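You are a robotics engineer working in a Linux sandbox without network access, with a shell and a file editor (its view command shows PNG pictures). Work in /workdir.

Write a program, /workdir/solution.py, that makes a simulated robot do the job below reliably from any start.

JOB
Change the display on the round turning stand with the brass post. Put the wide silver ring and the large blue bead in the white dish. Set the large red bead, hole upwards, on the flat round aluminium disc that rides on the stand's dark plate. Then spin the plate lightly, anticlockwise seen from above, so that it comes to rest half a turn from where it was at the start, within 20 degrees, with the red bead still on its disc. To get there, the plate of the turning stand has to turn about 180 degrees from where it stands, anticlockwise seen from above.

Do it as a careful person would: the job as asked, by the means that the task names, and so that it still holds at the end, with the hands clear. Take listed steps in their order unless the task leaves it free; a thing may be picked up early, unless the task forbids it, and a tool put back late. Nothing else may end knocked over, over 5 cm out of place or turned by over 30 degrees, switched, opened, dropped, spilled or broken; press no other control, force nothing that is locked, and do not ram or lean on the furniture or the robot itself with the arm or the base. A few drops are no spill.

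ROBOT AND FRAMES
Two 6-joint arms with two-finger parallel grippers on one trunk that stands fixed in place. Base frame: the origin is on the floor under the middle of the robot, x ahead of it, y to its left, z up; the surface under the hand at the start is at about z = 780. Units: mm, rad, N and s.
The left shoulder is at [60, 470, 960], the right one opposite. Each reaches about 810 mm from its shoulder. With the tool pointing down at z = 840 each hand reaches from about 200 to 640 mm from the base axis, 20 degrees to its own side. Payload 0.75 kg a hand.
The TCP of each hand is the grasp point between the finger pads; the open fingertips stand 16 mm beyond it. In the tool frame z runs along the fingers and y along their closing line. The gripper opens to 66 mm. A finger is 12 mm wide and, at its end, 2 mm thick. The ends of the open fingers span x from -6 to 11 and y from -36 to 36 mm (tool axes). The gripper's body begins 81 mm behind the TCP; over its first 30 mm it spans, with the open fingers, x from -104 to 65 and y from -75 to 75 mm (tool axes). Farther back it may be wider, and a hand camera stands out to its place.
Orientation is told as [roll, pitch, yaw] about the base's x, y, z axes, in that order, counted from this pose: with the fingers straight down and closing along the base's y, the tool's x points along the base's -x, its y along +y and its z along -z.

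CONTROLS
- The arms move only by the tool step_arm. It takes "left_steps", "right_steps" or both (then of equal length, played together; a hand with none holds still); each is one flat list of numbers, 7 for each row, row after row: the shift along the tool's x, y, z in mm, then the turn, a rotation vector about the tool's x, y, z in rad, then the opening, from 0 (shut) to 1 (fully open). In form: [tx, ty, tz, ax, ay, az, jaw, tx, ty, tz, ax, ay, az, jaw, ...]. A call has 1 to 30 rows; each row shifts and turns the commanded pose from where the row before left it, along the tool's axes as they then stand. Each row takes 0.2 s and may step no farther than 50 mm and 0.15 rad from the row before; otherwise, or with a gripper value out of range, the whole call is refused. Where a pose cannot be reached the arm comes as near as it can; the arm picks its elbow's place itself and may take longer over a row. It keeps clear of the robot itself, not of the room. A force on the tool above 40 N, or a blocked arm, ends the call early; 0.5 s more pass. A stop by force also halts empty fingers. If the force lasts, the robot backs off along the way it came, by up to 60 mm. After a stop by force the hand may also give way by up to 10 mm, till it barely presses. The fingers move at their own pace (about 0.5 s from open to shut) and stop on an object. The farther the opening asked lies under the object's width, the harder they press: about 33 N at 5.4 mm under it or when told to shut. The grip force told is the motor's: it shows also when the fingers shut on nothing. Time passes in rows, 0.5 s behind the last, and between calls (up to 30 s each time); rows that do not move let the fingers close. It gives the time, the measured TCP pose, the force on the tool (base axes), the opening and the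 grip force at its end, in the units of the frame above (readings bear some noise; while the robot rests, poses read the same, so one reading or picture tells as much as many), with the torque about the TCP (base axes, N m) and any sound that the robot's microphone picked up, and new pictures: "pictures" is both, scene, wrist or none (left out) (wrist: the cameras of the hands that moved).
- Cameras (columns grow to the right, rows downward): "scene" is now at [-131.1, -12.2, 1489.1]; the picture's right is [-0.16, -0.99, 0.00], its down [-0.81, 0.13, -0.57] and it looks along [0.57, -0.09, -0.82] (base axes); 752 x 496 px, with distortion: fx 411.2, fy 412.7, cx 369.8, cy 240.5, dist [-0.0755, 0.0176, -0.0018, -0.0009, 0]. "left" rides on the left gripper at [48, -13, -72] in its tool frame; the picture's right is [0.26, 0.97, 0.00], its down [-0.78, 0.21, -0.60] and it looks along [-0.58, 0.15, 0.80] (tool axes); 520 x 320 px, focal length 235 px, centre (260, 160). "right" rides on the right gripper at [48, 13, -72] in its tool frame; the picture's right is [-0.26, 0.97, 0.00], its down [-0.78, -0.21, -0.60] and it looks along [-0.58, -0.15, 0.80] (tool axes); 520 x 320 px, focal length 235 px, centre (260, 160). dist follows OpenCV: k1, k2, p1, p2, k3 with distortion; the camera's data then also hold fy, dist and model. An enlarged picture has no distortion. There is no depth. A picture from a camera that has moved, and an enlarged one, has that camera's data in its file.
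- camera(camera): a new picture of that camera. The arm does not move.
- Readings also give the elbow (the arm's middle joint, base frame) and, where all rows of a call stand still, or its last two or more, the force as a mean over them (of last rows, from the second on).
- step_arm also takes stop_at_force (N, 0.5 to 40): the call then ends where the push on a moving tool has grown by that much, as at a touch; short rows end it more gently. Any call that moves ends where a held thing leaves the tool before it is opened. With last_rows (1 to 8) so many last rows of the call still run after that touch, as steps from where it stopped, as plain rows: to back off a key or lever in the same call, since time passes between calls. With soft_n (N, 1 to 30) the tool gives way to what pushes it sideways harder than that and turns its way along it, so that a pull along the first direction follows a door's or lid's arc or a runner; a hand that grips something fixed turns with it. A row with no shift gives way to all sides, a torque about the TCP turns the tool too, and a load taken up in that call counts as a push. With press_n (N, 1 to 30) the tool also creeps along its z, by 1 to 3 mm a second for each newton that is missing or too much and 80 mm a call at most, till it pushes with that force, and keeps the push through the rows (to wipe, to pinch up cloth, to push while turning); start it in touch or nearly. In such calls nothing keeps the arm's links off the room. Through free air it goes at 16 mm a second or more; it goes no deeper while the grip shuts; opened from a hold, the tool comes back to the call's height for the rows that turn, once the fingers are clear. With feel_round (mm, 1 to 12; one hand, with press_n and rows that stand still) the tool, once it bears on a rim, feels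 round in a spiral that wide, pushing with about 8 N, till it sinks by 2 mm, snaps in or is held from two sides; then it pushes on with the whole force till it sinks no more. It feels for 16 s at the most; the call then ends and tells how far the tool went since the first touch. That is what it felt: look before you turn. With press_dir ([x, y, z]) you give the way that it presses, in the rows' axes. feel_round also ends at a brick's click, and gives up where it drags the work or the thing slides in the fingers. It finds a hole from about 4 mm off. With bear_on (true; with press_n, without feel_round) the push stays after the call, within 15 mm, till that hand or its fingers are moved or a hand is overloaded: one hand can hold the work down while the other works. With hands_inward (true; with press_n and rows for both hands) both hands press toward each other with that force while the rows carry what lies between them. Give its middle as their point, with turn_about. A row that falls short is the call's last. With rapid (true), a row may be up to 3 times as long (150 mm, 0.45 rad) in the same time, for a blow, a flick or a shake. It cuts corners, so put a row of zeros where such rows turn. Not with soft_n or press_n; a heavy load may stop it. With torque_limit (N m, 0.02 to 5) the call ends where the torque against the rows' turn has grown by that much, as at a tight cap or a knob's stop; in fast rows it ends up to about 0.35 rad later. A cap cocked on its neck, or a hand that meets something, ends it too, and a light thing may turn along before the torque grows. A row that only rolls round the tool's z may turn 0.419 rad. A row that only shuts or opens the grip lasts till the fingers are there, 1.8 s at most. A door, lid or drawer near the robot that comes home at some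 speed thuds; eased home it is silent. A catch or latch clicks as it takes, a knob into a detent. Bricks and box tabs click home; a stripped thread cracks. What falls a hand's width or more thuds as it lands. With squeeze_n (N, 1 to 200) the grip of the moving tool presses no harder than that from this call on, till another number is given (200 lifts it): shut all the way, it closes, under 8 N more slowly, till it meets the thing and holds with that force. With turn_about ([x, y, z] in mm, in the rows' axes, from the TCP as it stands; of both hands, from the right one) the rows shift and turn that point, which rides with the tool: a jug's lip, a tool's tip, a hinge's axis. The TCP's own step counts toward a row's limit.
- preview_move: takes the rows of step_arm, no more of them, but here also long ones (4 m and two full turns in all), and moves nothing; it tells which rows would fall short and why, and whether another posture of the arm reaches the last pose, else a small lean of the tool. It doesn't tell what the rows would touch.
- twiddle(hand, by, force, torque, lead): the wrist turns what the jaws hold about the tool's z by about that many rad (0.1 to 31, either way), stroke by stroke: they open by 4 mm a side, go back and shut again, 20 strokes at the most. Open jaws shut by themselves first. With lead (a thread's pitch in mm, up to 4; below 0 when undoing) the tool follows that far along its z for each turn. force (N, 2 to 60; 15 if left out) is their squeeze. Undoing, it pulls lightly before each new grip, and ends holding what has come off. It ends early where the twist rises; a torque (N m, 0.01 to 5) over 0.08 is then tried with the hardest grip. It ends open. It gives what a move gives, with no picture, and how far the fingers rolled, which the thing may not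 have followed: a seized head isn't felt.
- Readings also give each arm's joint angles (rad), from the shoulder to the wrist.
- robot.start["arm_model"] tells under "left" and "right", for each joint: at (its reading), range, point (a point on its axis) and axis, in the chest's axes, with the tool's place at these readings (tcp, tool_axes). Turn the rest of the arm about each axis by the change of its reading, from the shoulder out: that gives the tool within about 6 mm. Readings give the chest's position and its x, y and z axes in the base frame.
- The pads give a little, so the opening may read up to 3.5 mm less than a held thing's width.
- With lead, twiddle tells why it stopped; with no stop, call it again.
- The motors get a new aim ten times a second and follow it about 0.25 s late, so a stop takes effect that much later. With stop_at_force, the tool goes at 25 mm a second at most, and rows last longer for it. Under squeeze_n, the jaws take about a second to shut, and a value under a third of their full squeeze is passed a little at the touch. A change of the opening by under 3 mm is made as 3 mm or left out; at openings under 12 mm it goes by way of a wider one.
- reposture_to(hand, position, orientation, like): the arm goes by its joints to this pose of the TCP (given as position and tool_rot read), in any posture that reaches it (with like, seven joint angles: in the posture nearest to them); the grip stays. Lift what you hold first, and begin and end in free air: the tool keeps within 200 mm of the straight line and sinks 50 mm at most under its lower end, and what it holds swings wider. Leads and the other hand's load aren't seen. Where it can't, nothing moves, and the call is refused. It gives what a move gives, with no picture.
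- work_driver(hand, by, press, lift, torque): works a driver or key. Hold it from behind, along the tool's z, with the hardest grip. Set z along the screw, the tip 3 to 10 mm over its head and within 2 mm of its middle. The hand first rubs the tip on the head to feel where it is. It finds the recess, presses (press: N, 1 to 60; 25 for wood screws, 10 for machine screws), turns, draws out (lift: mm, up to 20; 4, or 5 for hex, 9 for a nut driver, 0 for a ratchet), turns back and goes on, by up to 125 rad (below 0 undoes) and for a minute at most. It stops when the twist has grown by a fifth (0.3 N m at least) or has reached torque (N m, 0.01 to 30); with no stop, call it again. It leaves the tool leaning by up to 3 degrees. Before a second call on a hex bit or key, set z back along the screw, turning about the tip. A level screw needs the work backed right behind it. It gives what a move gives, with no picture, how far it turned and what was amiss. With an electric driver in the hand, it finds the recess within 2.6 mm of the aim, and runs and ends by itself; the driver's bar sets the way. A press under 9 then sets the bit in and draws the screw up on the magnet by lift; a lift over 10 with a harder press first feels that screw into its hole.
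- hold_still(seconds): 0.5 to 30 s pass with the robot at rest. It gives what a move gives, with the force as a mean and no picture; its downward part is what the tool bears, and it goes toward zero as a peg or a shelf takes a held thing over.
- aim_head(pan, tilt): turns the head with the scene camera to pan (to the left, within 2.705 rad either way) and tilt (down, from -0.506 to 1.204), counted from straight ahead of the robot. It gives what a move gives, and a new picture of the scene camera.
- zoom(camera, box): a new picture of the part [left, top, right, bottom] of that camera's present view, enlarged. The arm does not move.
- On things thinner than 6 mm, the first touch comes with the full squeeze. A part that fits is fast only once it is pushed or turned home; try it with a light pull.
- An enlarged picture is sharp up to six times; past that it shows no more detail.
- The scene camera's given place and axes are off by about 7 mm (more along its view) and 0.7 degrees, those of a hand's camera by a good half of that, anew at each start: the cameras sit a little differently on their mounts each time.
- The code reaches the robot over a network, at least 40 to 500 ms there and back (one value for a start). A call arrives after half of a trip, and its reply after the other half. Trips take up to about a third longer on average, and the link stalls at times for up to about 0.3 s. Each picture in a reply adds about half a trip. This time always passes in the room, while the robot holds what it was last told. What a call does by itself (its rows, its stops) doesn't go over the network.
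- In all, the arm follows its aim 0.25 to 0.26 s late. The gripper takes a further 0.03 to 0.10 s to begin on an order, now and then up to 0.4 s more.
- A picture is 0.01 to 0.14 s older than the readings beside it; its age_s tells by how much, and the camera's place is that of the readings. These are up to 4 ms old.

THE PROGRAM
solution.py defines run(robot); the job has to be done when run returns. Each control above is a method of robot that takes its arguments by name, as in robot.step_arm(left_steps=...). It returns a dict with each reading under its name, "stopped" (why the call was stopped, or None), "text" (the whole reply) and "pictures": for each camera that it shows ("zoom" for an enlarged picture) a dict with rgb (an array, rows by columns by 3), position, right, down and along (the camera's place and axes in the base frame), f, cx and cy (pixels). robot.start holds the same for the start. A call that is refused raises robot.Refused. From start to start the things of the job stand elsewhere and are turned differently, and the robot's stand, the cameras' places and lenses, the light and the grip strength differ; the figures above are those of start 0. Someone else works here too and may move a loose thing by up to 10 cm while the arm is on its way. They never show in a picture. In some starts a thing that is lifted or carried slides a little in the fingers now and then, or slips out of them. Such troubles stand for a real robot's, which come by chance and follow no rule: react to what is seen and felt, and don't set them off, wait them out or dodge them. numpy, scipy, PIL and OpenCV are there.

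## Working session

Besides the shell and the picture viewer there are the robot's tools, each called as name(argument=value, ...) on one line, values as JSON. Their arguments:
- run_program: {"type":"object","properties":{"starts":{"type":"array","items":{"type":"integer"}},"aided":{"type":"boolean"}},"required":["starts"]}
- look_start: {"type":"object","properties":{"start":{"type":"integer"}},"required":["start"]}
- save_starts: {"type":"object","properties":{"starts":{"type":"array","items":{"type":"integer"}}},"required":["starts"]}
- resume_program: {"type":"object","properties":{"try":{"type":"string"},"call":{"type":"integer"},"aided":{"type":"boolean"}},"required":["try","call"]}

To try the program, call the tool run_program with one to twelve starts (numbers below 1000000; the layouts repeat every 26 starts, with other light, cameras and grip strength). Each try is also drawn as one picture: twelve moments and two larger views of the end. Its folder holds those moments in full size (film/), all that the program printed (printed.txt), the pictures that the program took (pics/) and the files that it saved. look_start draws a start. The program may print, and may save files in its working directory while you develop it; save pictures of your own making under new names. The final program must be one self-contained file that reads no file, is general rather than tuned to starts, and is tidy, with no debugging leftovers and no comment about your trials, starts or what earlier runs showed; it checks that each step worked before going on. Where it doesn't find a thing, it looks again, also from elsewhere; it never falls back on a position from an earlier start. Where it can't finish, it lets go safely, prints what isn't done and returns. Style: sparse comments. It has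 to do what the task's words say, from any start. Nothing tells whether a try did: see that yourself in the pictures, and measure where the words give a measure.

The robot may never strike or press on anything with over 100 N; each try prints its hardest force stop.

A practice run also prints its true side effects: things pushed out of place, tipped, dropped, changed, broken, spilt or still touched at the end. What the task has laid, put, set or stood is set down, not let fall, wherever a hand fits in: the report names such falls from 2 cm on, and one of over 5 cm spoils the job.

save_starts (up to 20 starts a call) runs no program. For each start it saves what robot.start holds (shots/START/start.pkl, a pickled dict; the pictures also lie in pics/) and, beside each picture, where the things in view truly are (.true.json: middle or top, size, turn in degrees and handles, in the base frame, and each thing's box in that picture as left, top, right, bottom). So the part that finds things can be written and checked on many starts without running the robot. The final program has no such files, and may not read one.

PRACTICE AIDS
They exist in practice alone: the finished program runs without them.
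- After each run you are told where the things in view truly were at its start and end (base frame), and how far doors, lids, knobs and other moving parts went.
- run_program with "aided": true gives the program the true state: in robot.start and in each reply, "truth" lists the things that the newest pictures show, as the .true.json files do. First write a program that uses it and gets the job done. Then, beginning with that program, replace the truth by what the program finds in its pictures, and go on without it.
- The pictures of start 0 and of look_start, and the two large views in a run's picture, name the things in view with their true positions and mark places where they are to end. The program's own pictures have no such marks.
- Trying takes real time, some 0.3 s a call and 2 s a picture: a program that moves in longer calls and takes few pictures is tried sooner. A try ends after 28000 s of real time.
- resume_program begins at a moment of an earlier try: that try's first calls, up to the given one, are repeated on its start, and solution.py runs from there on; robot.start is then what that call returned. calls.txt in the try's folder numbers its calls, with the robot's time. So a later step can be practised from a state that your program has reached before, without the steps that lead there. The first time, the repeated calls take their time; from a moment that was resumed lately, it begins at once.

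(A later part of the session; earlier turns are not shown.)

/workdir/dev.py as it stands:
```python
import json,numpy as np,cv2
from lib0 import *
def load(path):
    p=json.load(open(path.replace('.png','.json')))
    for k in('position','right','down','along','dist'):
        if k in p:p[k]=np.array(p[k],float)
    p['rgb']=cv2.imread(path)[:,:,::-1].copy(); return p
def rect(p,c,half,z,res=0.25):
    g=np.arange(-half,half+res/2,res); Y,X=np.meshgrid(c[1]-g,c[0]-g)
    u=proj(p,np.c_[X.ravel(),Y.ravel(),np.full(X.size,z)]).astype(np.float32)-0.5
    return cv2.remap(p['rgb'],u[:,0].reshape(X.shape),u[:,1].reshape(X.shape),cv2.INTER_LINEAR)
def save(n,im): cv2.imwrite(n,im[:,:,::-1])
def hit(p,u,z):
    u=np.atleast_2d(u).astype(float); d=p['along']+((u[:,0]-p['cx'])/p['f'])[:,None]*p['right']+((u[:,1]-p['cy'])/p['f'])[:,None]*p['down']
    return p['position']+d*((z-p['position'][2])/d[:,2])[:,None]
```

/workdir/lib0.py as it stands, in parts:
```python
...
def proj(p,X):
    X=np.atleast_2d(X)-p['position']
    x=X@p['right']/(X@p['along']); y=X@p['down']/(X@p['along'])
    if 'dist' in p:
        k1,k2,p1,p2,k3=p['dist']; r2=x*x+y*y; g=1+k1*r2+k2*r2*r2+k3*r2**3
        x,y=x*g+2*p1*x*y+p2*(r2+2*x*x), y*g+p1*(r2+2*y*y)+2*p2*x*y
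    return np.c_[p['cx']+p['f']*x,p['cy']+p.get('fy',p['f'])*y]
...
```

View /workdir/pics/a.png

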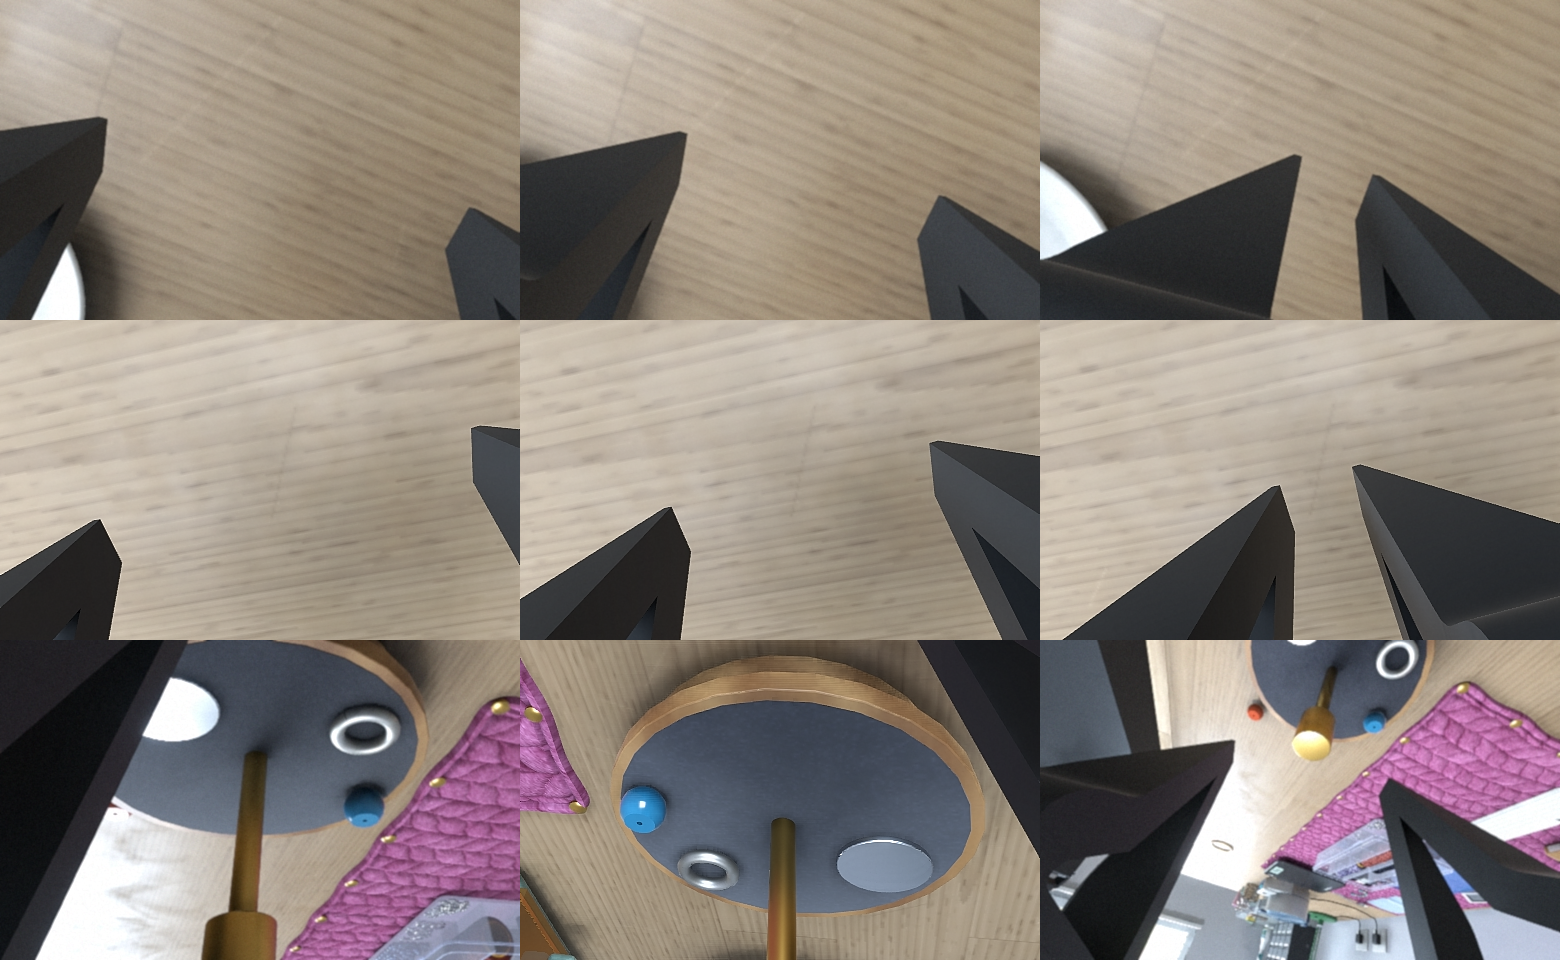

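```bash
cd /workdir; cat > fitfinger.py <<'E'
from dev import *
import pickle
from scipy.optimize import least_squares
np.set_printoptions(precision=3,suppress=True,linewidth=200)
obs=[];cams=[]
for s in(0,4,6):
    D=pickle.load(open(f'runs/006_start{s}/e3.pkl','rb'))
    for h in('left','right'):
        for op,(p,R),w,z in D[h+'_f']:
            cam=dict(position=R.T@(z['position']-p),right=R.T@z['right'],down=R.T@z['down'],along=R.T@z['along'],f=z['f'],cx=z['cx'],cy=z['cy'])
            g=cv2.GaussianBlur(z['rgb'][...,0].astype(np.float32),(0,0),0.8)
            g4=cv2.resize(g,None,fx=4,fy=4,interpolation=cv2.INTER_LINEAR)
            thr=(np.percentile(g,5)+np.median(g[:100,150:350]))/2
            cs,_=cv2.findContours((g4<thr).astype(np.uint8),cv2.RETR_EXTERNAL,cv2.CHAIN_APPROX_NONE)
            P=np.vstack([c[:,0] for c in cs if len(c)>400])[::8]; P=(P+0.5)/4
            P=P[(P[:,0]>3)&(P[:,0]<516)&(P[:,1]<316)&(P[:,1]>3)]
            obs.append((len(cams),op,cam,P))
        cams.append((s,h)); print(s,h,cam['position'],cam['along'])
def segs(m,op):
    xa,ya,sx1,sy1,xb,sx3,sy3,gap,sx4=m; out=[]
    for sg in(-1,1):
        y=op/2+gap; L=35
        a=np.array([xa,y+ya,16]);b=np.array([xb,y,16]);c=np.array([-xb,y,16])
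        S=[(a,a+L*np.array([sx1,sy1,-1])),(a,b),(b,c),(c,c+L*np.array([-sx3,sy3,-1])),(b,b+L*np.array([sx4,sy3,-1]))]
        out+=[(u*[1,sg,1],v*[1,sg,1]) for u,v in S]
    return np.array(out)
def res(x):
    r=[]
    for k,op,cam,P in obs:
        d=x[9+6*k:15+6*k];Q=Rot.from_rotvec(d[3:]).as_matrix()
        c=dict(cam,position=cam['position']+d[:3],right=Q@cam['right'],down=Q@cam['down'],along=Q@cam['along'])
        S=segs(x[:9],op);U=proj(c,S.reshape(-1,3)).reshape(-1,2,2)
        v=U[:,1]-U[:,0];t=np.clip(((P[:,None]-U[:,0])*v).sum(2)/(v*v).sum(1),0,1)
        dist=np.linalg.norm(P[:,None]-U[:,0]-t[...,None]*v,axis=2).min(1)
        r.append(dist)
    pri=x[9:].reshape(-1,6)/[3,3,3,0.005,0.005,0.005]
    return np.r_[np.concatenate(r),pri.ravel()]
x=np.r_[6,1.5,0.3,0.25,6,0.3,0,0,0.3,np.zeros(6*len(cams))]
for fs in(15,5,1):
    f=least_squares(res,x,loss='cauchy',f_scale=fs,x_scale='jac',max_nfev=30);x=f.x;print(x[:9],np.median(np.abs(f.fun)))
print(x[9:].reshape(-1,6))
E
time python3 fitfinger.py
```

```text
0 left [ 48.362 -12.93  -71.538] [-0.577  0.154  0.802]
0 right [ 48.192  12.563 -71.499] [-0.578 -0.154  0.801]
4 left [ 47.787 -13.325 -71.403] [-0.578  0.152  0.802]
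4 right [ 47.582  13.195 -71.782] [-0.577 -0.154  0.802]
6 left [ 48.112 -12.982 -71.93 ] [-0.577  0.152  0.803]
6 right [ 47.624  12.83  -72.213] [-0.578 -0.154  0.802]
[ 6.877 -1.771  0.051  0.807  5.249  0.431  0.134 -0.332  0.302] 1.2489085017260233
[ 6.323 -0.572  0.07   0.768  5.184  0.438  0.141 -0.314  0.324] 0.9761202200587876
[ 5.149  1.848  0.384  0.531  5.383  0.16   0.1   -0.126  0.546] 0.6022801213192281
[[12.637 -7.025 10.532 -0.016 -0.186 -0.009]
 [14.048 -2.068 10.725  0.012 -0.189  0.018]
 [17.252 -0.082 10.536 -0.009 -0.204 -0.008]
 [10.254 -0.122  6.513  0.003 -0.192 -0.008]
 [10.777 -3.173  8.161 -0.015 -0.201 -0.008]
 [14.492  1.17  10.172 -0.003 -0.205 -0.01 ]]
real	0m23.552s
user	0m31.685s
sys	0m0.140s
```

```bash
cd /workdir; python3 - <<'E'
import numpy as np
np.set_printoptions(precision=2,suppress=True)
a=np.array([-0.577,0.154,0.802]);r=np.array([0.257,0.966,0]);d=np.cross(a,r);print(d)
def ray(u,v): 
    w=a+r*(u-260)/555.1+d*(v-260)/555.1; return w/w[2]
for nm,(u1,u2,op) in dict(b66=((106,119),(470,208),65.9),c66=((101,172),(446,250),65.9),b46=((166,133),(420,196),46.1),c46=((160,185),(398,240),46.1),b13=((261,156),(334,175),13)).items():
    w1,w2=ray(*u1),ray(*u2); z=op/(w2[1]-w1[1]); print(nm,w1,w2,z,w1*z+[48,-13,-72],w2*z+[48,-13,-72])
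E
```

```text
[-0.77  0.21 -0.6 ]
b66 [-0.47 -0.17  1.  ] [-0.47  0.58  1.  ] 87.00766610032122 [  6.81 -28.18  15.01] [ 6.7  37.72 15.01]
c66 [-0.59 -0.17  1.  ] [-0.59  0.58  1.  ] 87.11783207107472 [ -3.28 -28.1   15.12] [-3.12 37.8  15.12]
b46 [-0.47 -0.06  1.  ] [-0.47  0.47  1.  ] 87.0232399516397 [  6.9  -18.26  15.02] [ 6.67 27.84 15.02]
c46 [-0.59 -0.05  1.  ] [-0.59  0.47  1.  ] 88.00363447018665 [ -3.71 -17.77  16.  ] [-3.85 28.33 16.  ]
b13 [-0.47  0.13  1.  ] [-0.47  0.28  1.  ] 84.95579249269596 [ 7.9  -2.11 12.96] [ 7.67 10.89 12.96]
```

```bash
cd /workdir; python3 - <<'E'
src=open('fitfinger.py').read()
src=src.replace("cam=dict(position=R.T@(z['position']-p),right=R.T@z['right'],down=R.T@z['down'],along=R.T@z['along'],f=z['f'],cx=z['cx'],cy=z['cy'])",
"sg=1 if h=='left' else -1; al=np.array([-0.5773,0.1535*sg,0.802]);ri=np.array([0.257*sg,0.9664,0]);cam=dict(position=np.array([48,-13.*sg,-71.7]),right=ri,down=np.cross(al,ri),along=al,f=z['f'],cx=z['cx'],cy=z['cy'])")
src=src[:src.index("def res(x)")]+'''
def res(x,fs,only=None):
    r=[]
    for k,op,cam,P in obs:
        if only is not None and k!=only: continue
        d=x[9+6*k:15+6*k];Q=Rot.from_rotvec(d[3:]).as_matrix()
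        c=dict(cam,position=cam['position']+d[:3],right=Q@cam['right'],down=Q@cam['down'],along=Q@cam['along'])
        S=segs(x[:9],op);U=proj(c,S.reshape(-1,3)).reshape(-1,2,2)
        v=U[:,1]-U[:,0];t=np.clip(((P[:,None]-U[:,0])*v).sum(2)/(v*v).sum(1),0,1)
        dist=np.linalg.norm(P[:,None]-U[:,0]-t[...,None]*v,axis=2).min(1)
        r.append(np.sqrt(np.log1p((dist/fs)**2)))
    pri=x[9:].reshape(-1,6)/[3,3,3,0.002,0.002,0.002]
    return np.r_[np.concatenate(r),pri.ravel()]
x=np.r_[5,1.2,0.3,0.25,5,0.35,0,0,0.3,np.zeros(6*len(cams))]
for k in range(len(cams)):
    def g(t):
        y=x.copy();y[9+6*k:12+6*k]=t;return res(y,15,k)
    x[9+6*k:12+6*k]=least_squares(g,np.zeros(3)).x
for fs in(8,3,1):
    f=least_squares(res,x,args=(fs,),x_scale='jac',max_nfev=25);x=f.x;print(x[:9],np.median(np.abs(f.fun)))
print(x[9:].reshape(-1,6))
ims=[]
D=pickle.load(open(f'runs/006_start4/e3.pkl','rb'))
for i in (8,9,11,12,13,15):
    k,op,cam,P=obs[i]; im=D[cams[k][1]+'_f'][i%4][3]['rgb'].copy()
    d=x[9+6*k:15+6*k];Q=Rot.from_rotvec(d[3:]).as_matrix()
    c=dict(cam,position=cam['position']+d[:3],right=Q@cam['right'],down=Q@cam['down'],along=Q@cam['along'])
    for a,b in proj(c,segs(x[:9],op).reshape(-1,3)).reshape(-1,2,2): cv2.line(im,tuple(((a-.5)*16).astype(int)),tuple(((b-.5)*16).astype(int)),(255,0,0),1,cv2.LINE_AA,4)
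    ims.append(im)
save('pics/a.png',np.vstack([np.hstack(ims[:3]),np.hstack(ims[3:])]))
'''
open('fitfinger2.py','w').write(src)
E
python3 fitfinger2.py | tail -9
```

```text
[ 9.221 -6.674 -0.046  0.937  5.339  0.378  0.109 -0.133  0.3  ] 0.10063909897810062
[ 6.264 -0.866  0.085  0.683  5.247  0.392  0.115 -0.155  0.297] 0.19633594804883084
[ 5.057  1.618  0.172  0.508  5.077  0.389  0.113 -0.123  0.308] 0.3677350402024018
[[-2.102 -5.922  0.549 -0.011  0.005 -0.003]
 [-1.153 -3.579  0.425  0.008  0.001  0.006]
 [ 1.19  -0.527 -0.841 -0.011 -0.005 -0.006]
 [-6.564  0.835 -3.181  0.008  0.001 -0.003]
 [-5.121 -3.141 -2.082 -0.014 -0.005 -0.003]
 [-2.259  2.221 -0.468  0.006 -0.007 -0.002]]
```

View /workdir/pics/a.png

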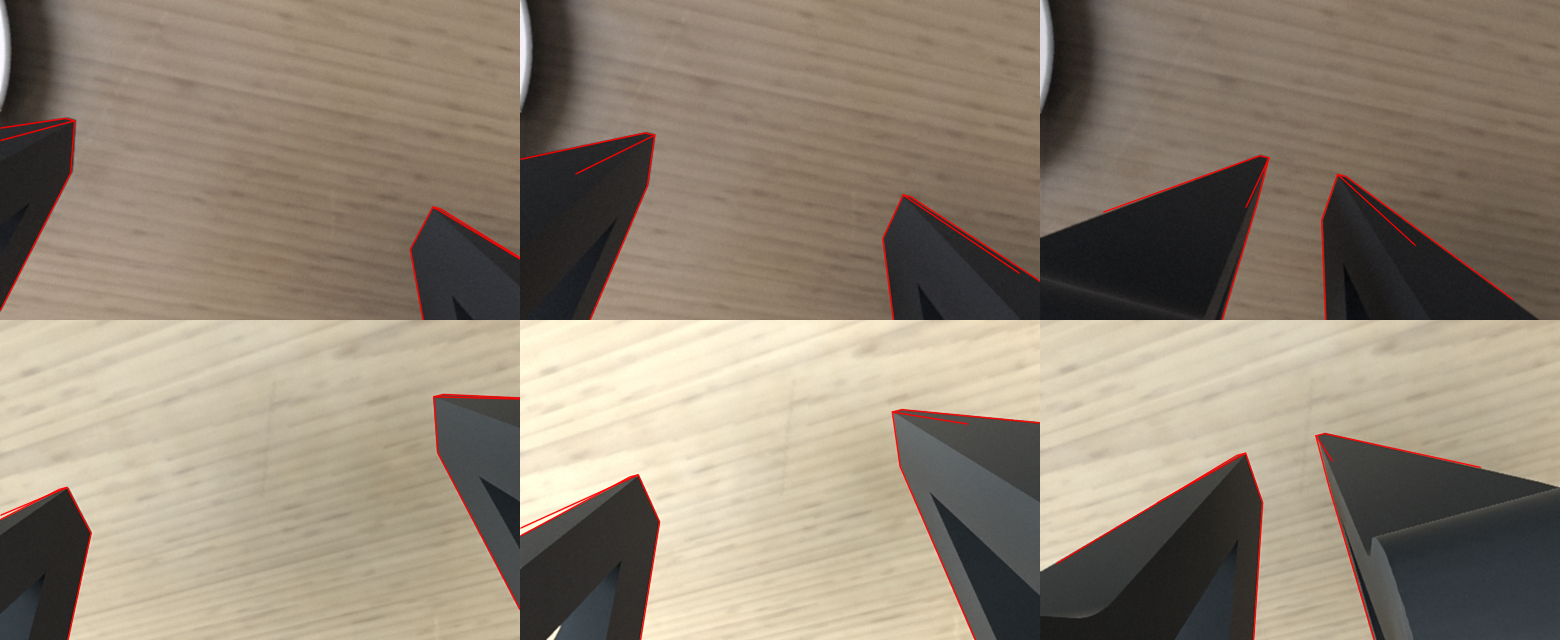

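```bash
cd /workdir; mkdir -p src; cat > src/a_head.py <<'E'
"""Change the display on the turning stand, then spin its plate half a turn."""
import itertools

import cv2
import numpy as np
from scipy.spatial.transform import Rotation

TABLE_Z, PLATE_Z, DISC_Z, DISH_RIM_Z, DISH_FLOOR_Z = 780.0, 812.0, 815.0, 804.0, 785.0
FELT_R, PLATE_R, DISC_R, DISH_R = 70.3, 75.0, 19.0, 55.0
POST_R, KNOB_R, KNOB_LOW, KNOB_TOP = 5.0, 12.0, 881.0, 905.0
BEAD_R, BEAD_HALF, RING_R, RING_WIRE = 9.0, 7.0, 11.0, 3.0
TIP = 16.0
UP = np.array([0.0, 0.0, 1.0])
DOWNWARD = np.diag([-1.0, 1.0, -1.0])
JOINTS = [0, 1, 3, 4, 5, 6]

WARM, GREY = np.array([1.0, 0.0, -0.8]), np.array([0.33, 0.34, 0.33])
BLUE, RED = np.array([-1.0, 0.2, 0.8]), np.array([1.0, -1.0, 0.0])


class Unfinished(Exception):
    pass


def rot(vector):
    return Rotation.from_rotvec(vector).as_matrix()


def rotvec(matrix):
    return Rotation.from_matrix(matrix).as_rotvec()


def norm(v):
    return np.linalg.norm(v, axis=-1)


def unit(v):
    return v / np.maximum(norm(v), 1e-9)[..., None]


def at(point, z):
    return np.array([point[0], point[1], z], float)


def heading(angle):
    return np.stack([np.cos(angle), np.sin(angle), np.zeros_like(angle)], -1)


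def bearing(v):
    return float(np.arctan2(v[1], v[0]))


def wrap(angle):
    return (angle + np.pi) % (2 * np.pi) - np.pi


E
cat > src/b_vision.py <<'E'
# ---------------------------------------------------------------- pictures

class View:
    """A picture with its camera; the columns of `axes` are right, down and along."""

    def __init__(self, picture, position=None, axes=None):
        self.picture = picture
        self.rgb = picture["rgb"]
        self.position = np.array(picture["position"], float) if position is None else position
        self.axes = np.column_stack([picture[k] for k in ("right", "down", "along")]) if axes is None else axes
        self.focal = np.array([picture["f"], picture.get("fy", picture["f"])])
        self.centre = np.array([picture["cx"], picture["cy"]])
        self.size = np.array(self.rgb.shape[1::-1])

    def moved(self, change, pivot):
        turn = rot(change[3:6])
        return View(self.picture, pivot + change[:3] + turn @ (self.position - pivot), turn @ self.axes)

    def project(self, points):
        local = (np.asarray(points, float) - self.position) @ self.axes
        xy = local[..., :2] / np.maximum(local[..., 2:], 1e-3)
        if self.picture.get("dist") is not None:
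            k1, k2, p1, p2, k3 = self.picture["dist"]
            x, y = xy[..., 0], xy[..., 1]
            r2 = np.minimum(x * x + y * y, 2.5)
            gain = 1 + r2 * (k1 + r2 * (k2 + r2 * k3))
            xy = np.stack([x * gain + 2 * p1 * x * y + p2 * (r2 + 2 * x * x),
                           y * gain + 2 * p2 * x * y + p1 * (r2 + 2 * y * y)], -1)
        return self.centre + self.focal * xy

    def holds(self, pixels, margin=2.0):
        return np.all((pixels > margin) & (pixels < self.size - margin), axis=-1)

    def scale(self, point):
        return self.focal[0] / max((point - self.position) @ self.axes[:, 2], 1.0)

    def colours(self, pixels):
        if "smooth" not in self.picture:
            self.picture["smooth"] = cv2.GaussianBlur(self.rgb.astype(np.float32), (0, 0), 0.8)
        grid = np.clip(np.atleast_2d(pixels) - 0.5, -9, 9999).astype(np.float32)
        flat = grid.reshape(-1, grid.shape[-2], 2)
        seen = cv2.remap(self.picture["smooth"], flat, None, cv2.INTER_LINEAR, borderMode=cv2.BORDER_REPLICATE)
        return seen.reshape(pixels.shape[:-1] + (3,))

    def plan(self, middle, half, step):
        """The picture laid on the level plane through `middle`: points, colours, visibility."""
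        half = np.broadcast_to(half, 2)
        xs, ys = (np.arange(-h, h + step / 2, step) for h in half)
        points = middle + np.stack(np.broadcast_arrays(xs[:, None], ys[None], 0.0), -1)
        pixels = self.project(points)
        return points, self.colours(pixels), self.holds(pixels)


# An outline is (points, tangents, colour weights that are higher inside), with the inside on the left.

def circle(middle, radius, colour, count=60, normal=UP):
    first = unit(np.cross(normal, [0.13, 0.99, 0.07]))
    second = np.cross(normal, first)
    angle = np.linspace(0, 2 * np.pi, count, endpoint=False)[:, None]
    return (middle + radius * (first * np.cos(angle) + second * np.sin(angle)),
            second * np.cos(angle) - first * np.sin(angle), colour)


def line(start, end, colour, count):
    share = np.linspace(0, 1, count + 2)[1:-1, None]
    return start + share * (end - start), np.tile(unit(end - start), (count, 1)), colour


def ball_outline(view, middle, colour):
    toward = view.position - middle
    sine = BEAD_R / norm(toward)
    return [circle(middle + toward * sine ** 2, BEAD_R * np.sqrt(1 - sine ** 2), colour, 48, unit(toward))]


def ring_outline(view, middle):
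    core, tangents, _ = circle(middle, RING_R, GREY, 40)
    across = unit(np.cross(tangents, view.position - core))
    return [(core + RING_WIRE * across, tangents, GREY), (core - RING_WIRE * across, -tangents, GREY)]


def shaft_outline(view, middle, radius, low, high, count):
    toward = at(view.position - middle, 0)
    swing = np.arccos(min(radius / norm(toward), 0.99))
    one, other = (middle + radius * heading(bearing(toward) + s) for s in (swing, -swing))
    return [line(at(one, low), at(one, high), WARM, count), line(at(other, high), at(other, low), WARM, count)]


def stand_outline(view, middle):
    return ([circle(at(middle, PLATE_Z), FELT_R, -WARM, 112)]
            + shaft_outline(view, middle, POST_R, PLATE_Z + 3, KNOB_LOW, 16)
            + shaft_outline(view, middle, KNOB_R, KNOB_LOW + 1, KNOB_TOP - 1, 6))


def behind_post(view, points, middle, margin=1.5):
    """Which of these points the post or its knob hides."""
    hidden = np.zeros(len(points), bool)
    ray = points - view.position
    for radius, low, high in ((POST_R, PLATE_Z, KNOB_LOW), (KNOB_R, KNOB_LOW, KNOB_TOP)):
        share = (ray[:, :2] @ (middle - view.position)[:2]) / np.maximum(norm(ray[:, :2]) ** 2, 1e-6)
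        drop = np.minimum(ray[:, 2], -1e-6)
        share = np.clip(share, (high + margin - view.position[2]) / drop, (low - margin - view.position[2]) / drop)
        near = norm((view.position + share[:, None] * ray - middle)[:, :2]) < radius + margin
        own = (norm((points - middle)[:, :2]) < radius + 0.5) & (points[:, 2] >= low)
        hidden |= near & (share > 0) & (share < 1) & ~own
    return hidden


def trace(view, outlines):
    points, tangents = (np.concatenate([o[i] for o in outlines]) for i in (0, 1))
    pixels = view.project(points)
    along = unit(view.project(points + 0.05 * tangents) - pixels)
    weights = np.concatenate([np.tile(o[2], (len(o[0]), 1)) for o in outlines])
    return points, pixels, np.stack([-along[:, 1], along[:, 0]], -1), weights


def find_edges(view, pixels, outward, weights, reach):
    """Offset and contrast of the best edge across each outline point."""
    offsets = np.arange(-np.ceil(reach) - 1, np.ceil(reach) + 1.01, 0.5)
    profile = np.einsum("nkc,nc->nk", view.colours(pixels[:, None] + offsets[:, None] * outward[:, None]), weights)
    fall, offsets = profile[:, :-4] - profile[:, 4:], offsets[2:-2]
    rows = np.arange(len(pixels))
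    best = np.argmax((fall * np.exp(-0.5 * (offsets / reach) ** 2))[:, 1:-1], axis=1) + 1
    before, peak, after = (fall[rows, best + i] for i in (-1, 0, 1))
    shift = np.clip(0.5 * (before - after) / np.minimum(before - 2 * peak + after, -1e-6), -1.5, 1.5)
    return offsets[best] + 0.5 * shift, peak


def fit(model, spread, reach, hidden=None, start=None):
    """Fit model(x) -> (view, outlines) to the picture's edges; x has a normal prior about zero.

    Returns x and, for each outline, how many points agree and how many are in view.
    """
    spread = np.asarray(spread, float)
    x = np.zeros(len(spread)) if start is None else np.array(start, float)
    for reach_now in (reach, 0.7 * reach, 0.5 * reach, 3.0, 2.0, 2.0):
        reach_now = max(reach_now, 2.0)
        view, outlines = model(x)
        points, pixels, outward, weights = trace(view, outlines)
        used = view.holds(pixels, 3)
        if hidden is not None:
            used &= ~hidden(view, points)
        offset, contrast = find_edges(view, pixels, outward, weights, reach_now)
        trust = used * np.clip((contrast - 3) / 12, 0, 1)
        slopes = np.stack([np.sum((trace(*model(x + 0.01 * s))[1] - pixels) * outward, 1) / 0.01
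                           for s in np.diag(spread)], 1)
        step = np.zeros(len(x))
        for _ in range(6):
            weight = trust / (1 + ((offset - slopes @ step) / (0.3 * reach_now)) ** 2) ** 1.5
            step = np.linalg.solve(slopes.T @ (slopes * weight[:, None]) + np.eye(len(x)),
                                   slopes.T @ (weight * offset) - x / spread)
        x = x + step * spread
    agrees = (trust > 0.3) & (np.abs(offset - slopes @ step) < 1.3)
    cuts = np.cumsum([len(o[0]) for o in outlines])[:-1]
    return x, np.array([[a.sum(), u.sum()] for a, u in zip(np.split(agrees, cuts), np.split(used, cuts))])


def best_shift(view, outlines, reach, step, hidden=None, width=2.0):
    """The shift in pixels that best lays the outlines on the picture's edges."""
    points, pixels, outward, weights = trace(view, outlines)
    span = np.arange(-reach, reach + 0.1, step)
    shifts = np.stack(np.meshgrid(span, span), -1).reshape(-1, 2)
    trial = pixels + shifts[:, None]
    fall = np.einsum("snc,nc->sn", view.colours(trial - width * outward) - view.colours(trial + width * outward),
                     weights)
    used = view.holds(trial, 3)
    if hidden is not None:
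        used &= ~hidden(view, points)
    score = np.sum(np.tanh(fall / 35) * used, axis=1) * np.exp(-0.1 * (norm(shifts) / reach) ** 2)
    return shifts[np.argmax(score)]


# ---------------------------------------------------------------- the hand's shape, about its fingertips

def hand_distance(points, opening, lens):
    """Rough distance from points (tool axes, from the middle of the fingertips) to the hand."""
    x, y, back = points[..., 0], np.abs(points[..., 1]) - opening / 2, -points[..., 2]

    def outside(*excess):
        excess = np.stack(excess, -1)
        return norm(np.maximum(excess, 0)) + np.minimum(excess.max(-1), 0)

    rise = np.clip(back, 0, 70)
    finger = outside(0.93 * (np.abs(x) - 5.5 - 0.39 * rise),
                     np.maximum(0.11 * rise - y, 0.9 * (y - 2 - np.minimum(0.48 * rise, 29))), -back)
    rail = outside(np.abs(x + 2) - 38, np.abs(points[..., 1]) - 75, 97 - back)
    block = outside(np.abs(x + 70) - 36, np.abs(points[..., 1]) - 26, 97 - back)
    camera = norm(points - (lens + [5, 0, -7])) - 14
    return np.minimum(np.minimum(finger, rail), np.minimum(block, camera)), finger


def finger_outline(opening):
    outlines = []
    for side in (-1, 1):
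        corners = np.array([[9.4, 14.3, -25], [5.06, 1.62, 0], [5.08, 0, 0], [-5.08, 0, 0], [-18.7, 3.95, -35]])
        corners = (corners + [0, opening / 2 - 0.12, 0]) * [1, side, 1]
        for i, count in ((0, 20), (2, 14), (3, 20)):
            ends = corners[i:i + 2][::-side]
            outlines.append(line(ends[0], ends[1], -GREY, count))
    return outlines


E
cat > t1.py <<'E'
import pickle,json
exec(open('src/a_head.py').read()+open('src/b_vision.py').read())
np.set_printoptions(precision=2,suppress=True,linewidth=200)
def draw(view,outs,hidden=None,col=(0,255,0),im=None,k=1):
    im=cv2.resize(view.rgb,None,fx=k,fy=k) if im is None else im
    P,U,N,W=trace(view,outs); hd=hidden(view,P) if hidden else np.zeros(len(P),bool)
    for u,n,h in zip(U,N,hd):
        if view.holds(u): cv2.line(im,tuple(((u*k-.5)*16).astype(int)),tuple((((u+2*n)*k-.5)*16).astype(int)),(255,0,0) if h else col,1,cv2.LINE_AA,4)
    return im
def nominal(h):
    sg=1 if h=='left' else -1; al=unit(np.array([-0.5773,0.1535*sg,0.802]));ri=unit(np.array([0.257*sg,0.9664,0]))
    return np.array([46,-13.*sg,-87.7]),np.column_stack([ri,np.cross(al,ri),al])
def calib(h,z,op):
    v=View(z,*nominal(h)); outs=finger_outline(op)
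    sh=best_shift(v,outs,70,3,width=4); t=-v.axes[:,:2]@sh/v.scale(np.zeros(3))
    x,n=fit(lambda x:(v.moved(x,np.zeros(3)),outs),[4,4,4,.005,.005,.005],12,start=np.r_[t,0,0,0])
    return v.moved(x,np.zeros(3)),x,n
if __name__=='__main__':
  ims=[]
  for s in (0,4,6):
    D=pickle.load(open(f'runs/006_start{s}/e3.pkl','rb')); C=D['truth']['plate of the turning stand']
    for h in('left','right'):
        op,_,_,z=D[h+'_f'][1]; cv,x,n=calib(h,z,op); print(s,h,x[:3],np.degrees(x[3:]),n.sum(0))
        for i,((p,R),q,pic,qc) in enumerate(D[h]):
            tip=p+R[:,2]*16; v=View(pic,tip+R@cv.position,R@cv.axes)
            def hid(view,P):
                Rt=view.axes@cv.axes.T; loc=(P-view.position)@Rt; dep=np.array([0,-8,-18,-30,-45,-60.])
                pts=cv.position+loc[:,None]*((dep-cv.position[2])/np.maximum(loc[:,2:],1e-3))[...,None]
                return (hand_distance(pts,66,cv.position)[1].min(1)<1.5)|behind_post(view,P,C)
            sh=best_shift(v,stand_outline(v,C)[:1],45,2,hid,2.5); w=v.axes@np.array([sh[1],-sh[0],0])/v.focal[0]
            st=np.r_[np.cross(w,tip-v.position),w]
            def model(x): u=v.moved(x,tip); return u,stand_outline(u,C)
            x,n=fit(model,[10,10,10,.06,.06,.06],8,hid,st)
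            print('   ',i,q,x[:3],np.degrees(x[3:]),n[0],n[1:].sum(0))
            if h=='left' and s==0 or h=='right' and s==4 and i in(0,4,7,11): ims.append(draw(*model(x),hid))
  cv2.imwrite('pics/a.png',np.vstack([np.hstack(ims[i:i+4]) for i in range(0,16,4)])[:,:,::-1])
E
time python3 t1.py
```

```text
0 left [-1.99  7.12  0.96] [-0.01  0.    0.01] [ 2 88]
    0 [ 1.02  0.81  0.55 -0.    1.78  1.02] [-13.56 -12.73  12.66] [-5.65  5.27 -0.21] [110 112] [17 18]
    1 [ 1.02  0.79  0.7  -0.    1.66  1.02] [-13.5  -13.74  11.71] [-5.56  5.21 -0.28] [101 104] [24 24]
    2 [ 1.02  0.81  0.55 -0.    1.78  1.02] [-13.82 -12.57  12.12] [-5.6   5.22 -0.25] [110 112] [17 18]
    3 [ 0.99  0.67  0.93 -0.    1.57  0.2 ] [-17.06  -4.99  11.09] [-5.59  5.34 -1.15] [90 93] [25 30]
    4 [ 0.98  0.67  0.89 -0.    1.59 -0.52] [-16.09   3.77  10.55] [-5.46  5.31 -0.96] [81 83] [26 30]
    5 [ 0.91  0.5   1.25  0.19  1.19 -0.64] [-10.85   4.54  14.27] [-5.97  5.2  -0.54] [52 55] [31 34]
    6 [ 1.02  0.78  0.68 -0.01  1.68  1.82] [ -2.89 -15.51  10.67] [-5.35  5.03 -0.34] [104 109] [15 16]
    7 [ 1.15  0.62  1.05 -0.28  1.38  1.19] [-15.16  -9.1    2.68] [-5.37  6.05 -0.51] [74 78] [30 34]
    8 [0.97 1.01 0.24 0.09 1.95 1.  ] [ -6.05 -21.04  32.29] [-8.34  3.19  0.04] [106 106] [12 12]
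    9 [ 1.11  0.65  0.95 -0.18  1.5   1.12] [-15.37 -10.5    5.43] [-5.28  5.87 -0.71] [88 91] [30 32]
    10 [ 0.98  0.22  1.6  -0.17  1.24 -0.55] [-6.67  9.32  4.61] [-5.51  5.17 -1.25] [101 105] [30 38]
    11 [ 0.89  0.31  1.76 -0.18  0.94 -0.58] [0.35 5.17 0.2 ] [-5.94  4.5   0.08] [ 72 108] [21 42]
0 right [-11.06   7.04  -0.41] [ 0.01  0.03 -0.01] [ 5 89]
    0 [ 1.02  0.8   0.56 -0.    1.77  1.02] [-14.69 -17.03   2.76] [-1.65  1.54 -0.35] [63 65] [14 18]
    1 [ 1.02  0.81  0.7  -0.    1.65  1.02] [-14.82 -16.69   2.65] [-1.74  1.36 -0.34] [54 56] [23 24]
    2 [ 1.02  0.8   0.57 -0.    1.77  1.02] [-14.67 -16.71   2.56] [-1.71  1.5  -0.33] [63 65] [15 18]
    3 [0.99 0.67 0.93 0.   1.57 0.19] [ -3.6  -25.46   2.55] [-1.51  1.16 -0.37] [71 73] [27 30]
    4 [ 0.98  0.67  0.89 -0.01  1.59 -0.52] [  9.81 -23.07   2.31] [-1.63  1.05 -0.74] [81 81] [30 30]
    5 [ 0.91  0.5   1.25  0.19  1.19 -0.64] [  9.49 -21.73  -4.4 ] [-1.38  0.54 -0.53] [56 56] [33 34]
    6 [ 1.02  0.78  0.67 -0.01  1.69  1.82] [-18.58  -1.4    2.11] [-1.66  1.27 -0.02] [57 58] [15 20]
    7 [ 1.15  0.62  1.05 -0.28  1.39  1.19] [-13.57 -16.91  -2.2 ] [-2.42  1.26 -0.87] [41 41] [29 34]
    8 [0.97 1.03 0.21 0.09 1.96 1.  ] [-14.81 -18.24   8.9 ] [-0.57  0.74 -0.02] [65 67] [12 12]
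    9 [ 1.11  0.66  0.93 -0.18  1.5   1.12] [-14.32 -16.27  -0.42] [-2.17  1.4  -0.88] [47 47] [23 32]
    10 [ 0.98  0.22  1.6  -0.18  1.24 -0.54] [  3.15 -21.62   4.25] [-2.14  1.13 -2.14] [104 104] [38 38]
    11 [ 0.89  0.31  1.76 -0.2   0.94 -0.57] [  4.47 -23.26   2.49] [-2.13  0.96 -1.24] [100 101] [27 31]
4 left [2.51 4.76 1.71] [ 0.   -0.01 -0.  ] [ 2 84]
    0 [1.02 0.81 0.54 0.   1.79 1.01] [-3.79  7.56  8.32] [1.87 2.28 0.13] [82 85] [17 18]
    1 [1.02 0.82 0.69 0.   1.66 1.01] [-2.38  6.68  7.73] [1.89 2.74 0.13] [70 73] [20 24]
    2 [1.02 0.81 0.56 0.   1.78 1.01] [-3.26  7.15  8.48] [1.98 2.47 0.13] [82 85] [13 16]
    3 [ 0.99  0.67  0.94 -0.    1.56  0.2 ] [-5.56 12.29  7.78] [ 1.31  2.75 -0.05] [85 88] [28 30]
    4 [ 0.98  0.67  0.89 -0.    1.59 -0.52] [-3.29 16.07  8.83] [ 1.53  3.   -0.14] [ 99 100] [18 30]
    5 [ 0.91  0.5   1.25  0.19  1.19 -0.64] [-4.23 16.14  4.44] [ 1.09  2.14 -0.18] [72 73] [33 36]
    6 [ 1.02  0.78  0.68 -0.01  1.68  1.81] [1.36 3.57 8.03] [2.45 2.57 0.08] [75 75] [18 18]
    7 [ 1.15  0.63  1.04 -0.28  1.39  1.19] [-3.59  7.92  2.9 ] [3.14 1.69 0.4 ] [57 61] [26 34]
    8 [0.97 1.   0.25 0.09 1.95 1.  ] [-5.94 13.36  1.59] [ 2.55  3.37 -0.02] [80 82] [12 12]
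    9 [ 1.11  0.65  0.93 -0.17  1.5   1.12] [-4.    6.45  5.69] [2.57 1.84 0.35] [64 68] [24 32]
    10 [ 0.98  0.23  1.59 -0.17  1.24 -0.54] [-6.24 18.27  5.61] [ 2.03  2.66 -0.59] [104 105] [20 38]
    11 [ 0.89  0.31  1.76 -0.19  0.95 -0.57] [-4.02 18.42  3.77] [ 2.2   2.56 -1.28] [100 108] [19 31]
4 right [ 5.12 -6.35  2.7 ] [0.   0.   0.01] [ 4 80]
    0 [1.02 0.81 0.55 0.   1.78 1.01] [4.88 5.86 8.34] [-1.13 -0.54  0.11] [76 79] [14 18]
    1 [1.02 0.81 0.7  0.   1.66 1.01] [5.58 5.94 7.66] [-1.17 -0.48  0.13] [62 72] [22 24]
    2 [1.02 0.81 0.55 0.   1.77 1.01] [5.36 5.75 8.59] [-1.06 -0.36  0.11] [76 79] [15 18]
    3 [ 0.99  0.68  0.91 -0.    1.58  0.19] [0.54 6.13 7.59] [-0.71 -0.72  0.11] [73 83] [24 28]
    4 [ 0.98  0.68  0.88 -0.    1.59 -0.52] [-3.87  3.57  8.06] [-0.3  -0.54  0.25] [85 94] [28 28]
    5 [ 0.91  0.5   1.25  0.19  1.18 -0.64] [-4.42  1.21  8.71] [-0.2   0.52  0.22] [61 61] [33 34]
    6 [ 1.02  0.78  0.68 -0.    1.68  1.81] [ 9.58 -0.38  8.47] [-1.11  0.02 -0.01] [72 76] [13 18]
    7 [ 1.15  0.62  1.04 -0.28  1.39  1.19] [1.48 4.88 8.84] [-0.19 -1.11  0.24] [53 57] [30 34]
    8 [0.97 0.96 0.33 0.08 1.9  1.  ] [5.94 5.64 7.5 ] [-1.27 -0.49 -0.01] [77 81] [12 12]
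    9 [ 1.11  0.66  0.93 -0.18  1.5   1.12] [2.73 4.6  8.38] [-0.44 -0.98  0.26] [59 63] [30 32]
    10 [ 0.98  0.22  1.6  -0.18  1.23 -0.54] [-0.79  0.99  7.36] [ 0.03 -0.78  0.27] [103 103] [35 38]
    11 [ 0.89  0.31  1.76 -0.2   0.94 -0.57] [0.33 2.79 5.6 ] [ 0.15 -0.21 -0.11] [ 85 104] [29 38]
6 left [  1.1  -10.96   4.76] [-0.01 -0.    0.03] [ 4 74]
    0 [1.02 0.81 0.56 0.   1.77 1.02] [-0.28  9.04 10.72] [ 0.44 -1.33  0.18] [79 79] [18 20]
    1 [1.02 0.81 0.72 0.   1.64 1.02] [-2.7   8.51  9.3 ] [ 0.57 -2.34  0.17] [59 63] [24 28]
    2 [1.02 0.81 0.58 0.   1.76 1.02] [-1.56  9.08 10.47] [ 0.32 -1.66  0.15] [79 79] [19 20]
    3 [ 0.99  0.67  0.94 -0.    1.56  0.19] [6.13 7.4  9.97] [-0.45 -1.44  0.53] [65 68] [28 30]
    4 [ 0.98  0.67  0.89 -0.    1.58 -0.52] [ 9.98  0.57 10.5 ] [-0.31 -0.58  0.59] [71 77] [20 28]
    5 [ 0.91  0.5   1.25  0.19  1.19 -0.64] [9.21 3.61 8.82] [-0.36 -0.27  0.48] [60 60] [29 34]
    6 [1.02 0.78 0.68 0.   1.68 1.81] [-7.52  4.75  9.79] [ 1.3  -1.29  0.11] [77 77] [22 22]
    7 [ 1.15  0.62  1.05 -0.28  1.39  1.19] [-2.13  8.26 10.94] [-0.15 -1.1   0.46] [57 57] [27 34]
    8 [0.97 0.98 0.28 0.09 1.92 1.  ] [ 0.63  8.21 10.16] [ 0.64 -1.32 -0.02] [79 79] [11 12]
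    9 [ 1.11  0.65  0.94 -0.18  1.5   1.12] [-2.72  8.9  10.53] [-0.08 -1.47  0.46] [62 62] [28 32]
    10 [ 0.98  0.22  1.6  -0.18  1.23 -0.53] [ 6.12  1.63 11.84] [-0.79 -0.89  1.71] [69 73] [38 38]
    11 [ 0.9   0.3   1.77 -0.2   0.94 -0.56] [ 6.    0.84 10.36] [-0.78 -0.59  1.82] [66 69] [36 41]
6 right [ 8.15 -3.8   7.4 ] [ 0.03 -0.01 -0.04] [ 5 69]
    0 [1.01 0.82 0.54 0.   1.78 1.01] [ 5.74  4.6  10.55] [-2.85 -3.25  0.07] [74 74] [17 22]
    1 [1.02 0.82 0.7  0.   1.66 1.02] [7.38 4.54 9.74] [-2.85 -3.21  0.08] [58 65] [21 28]
    2 [1.02 0.81 0.56 0.   1.77 1.02] [ 6.36  4.43 10.46] [-2.81 -3.19  0.08] [75 75] [16 22]
    3 [ 0.99  0.68  0.91 -0.    1.58  0.2 ] [2.84 5.03 9.51] [-2.33 -2.98 -0.04] [75 81] [30 30]
    4 [ 0.98  0.68  0.89  0.    1.58 -0.52] [-1.26  2.58  9.53] [-2.3  -2.33  0.08] [ 92 101] [26 28]
    5 [ 0.91  0.5   1.25  0.2   1.19 -0.64] [-3.49 -0.64  7.21] [-2.25 -1.49  0.17] [67 67] [32 34]
    6 [1.02 0.78 0.68 0.   1.68 1.81] [ 9.91  0.61 10.34] [-3.57 -3.05  0.01] [71 74] [11 24]
    7 [ 1.15  0.62  1.04 -0.27  1.39  1.18] [ 5.47  6.14 14.09] [-1.76 -3.4   0.31] [52 55] [25 34]
    8 [0.97 0.98 0.29 0.09 1.92 1.  ] [ 3.59 -1.94 -3.61] [-5.04 -1.56 -0.  ] [75 82] [11 16]
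    9 [ 1.11  0.66  0.93 -0.17  1.5   1.11] [ 6.45  5.35 13.81] [-2.01 -3.29  0.29] [59 59] [29 32]
    10 [ 0.98  0.23  1.59 -0.17  1.24 -0.54] [-1.19  1.83 10.22] [-2.08 -2.34  0.42] [ 96 103] [33 38]
    11 [ 0.89  0.3   1.77 -0.18  0.94 -0.58] [-3.17  3.47  8.82] [-2.07 -1.71  0.97] [ 89 107] [28 34]
real	0m2.693s
user	0m2.634s
sys	0m0.325s
```

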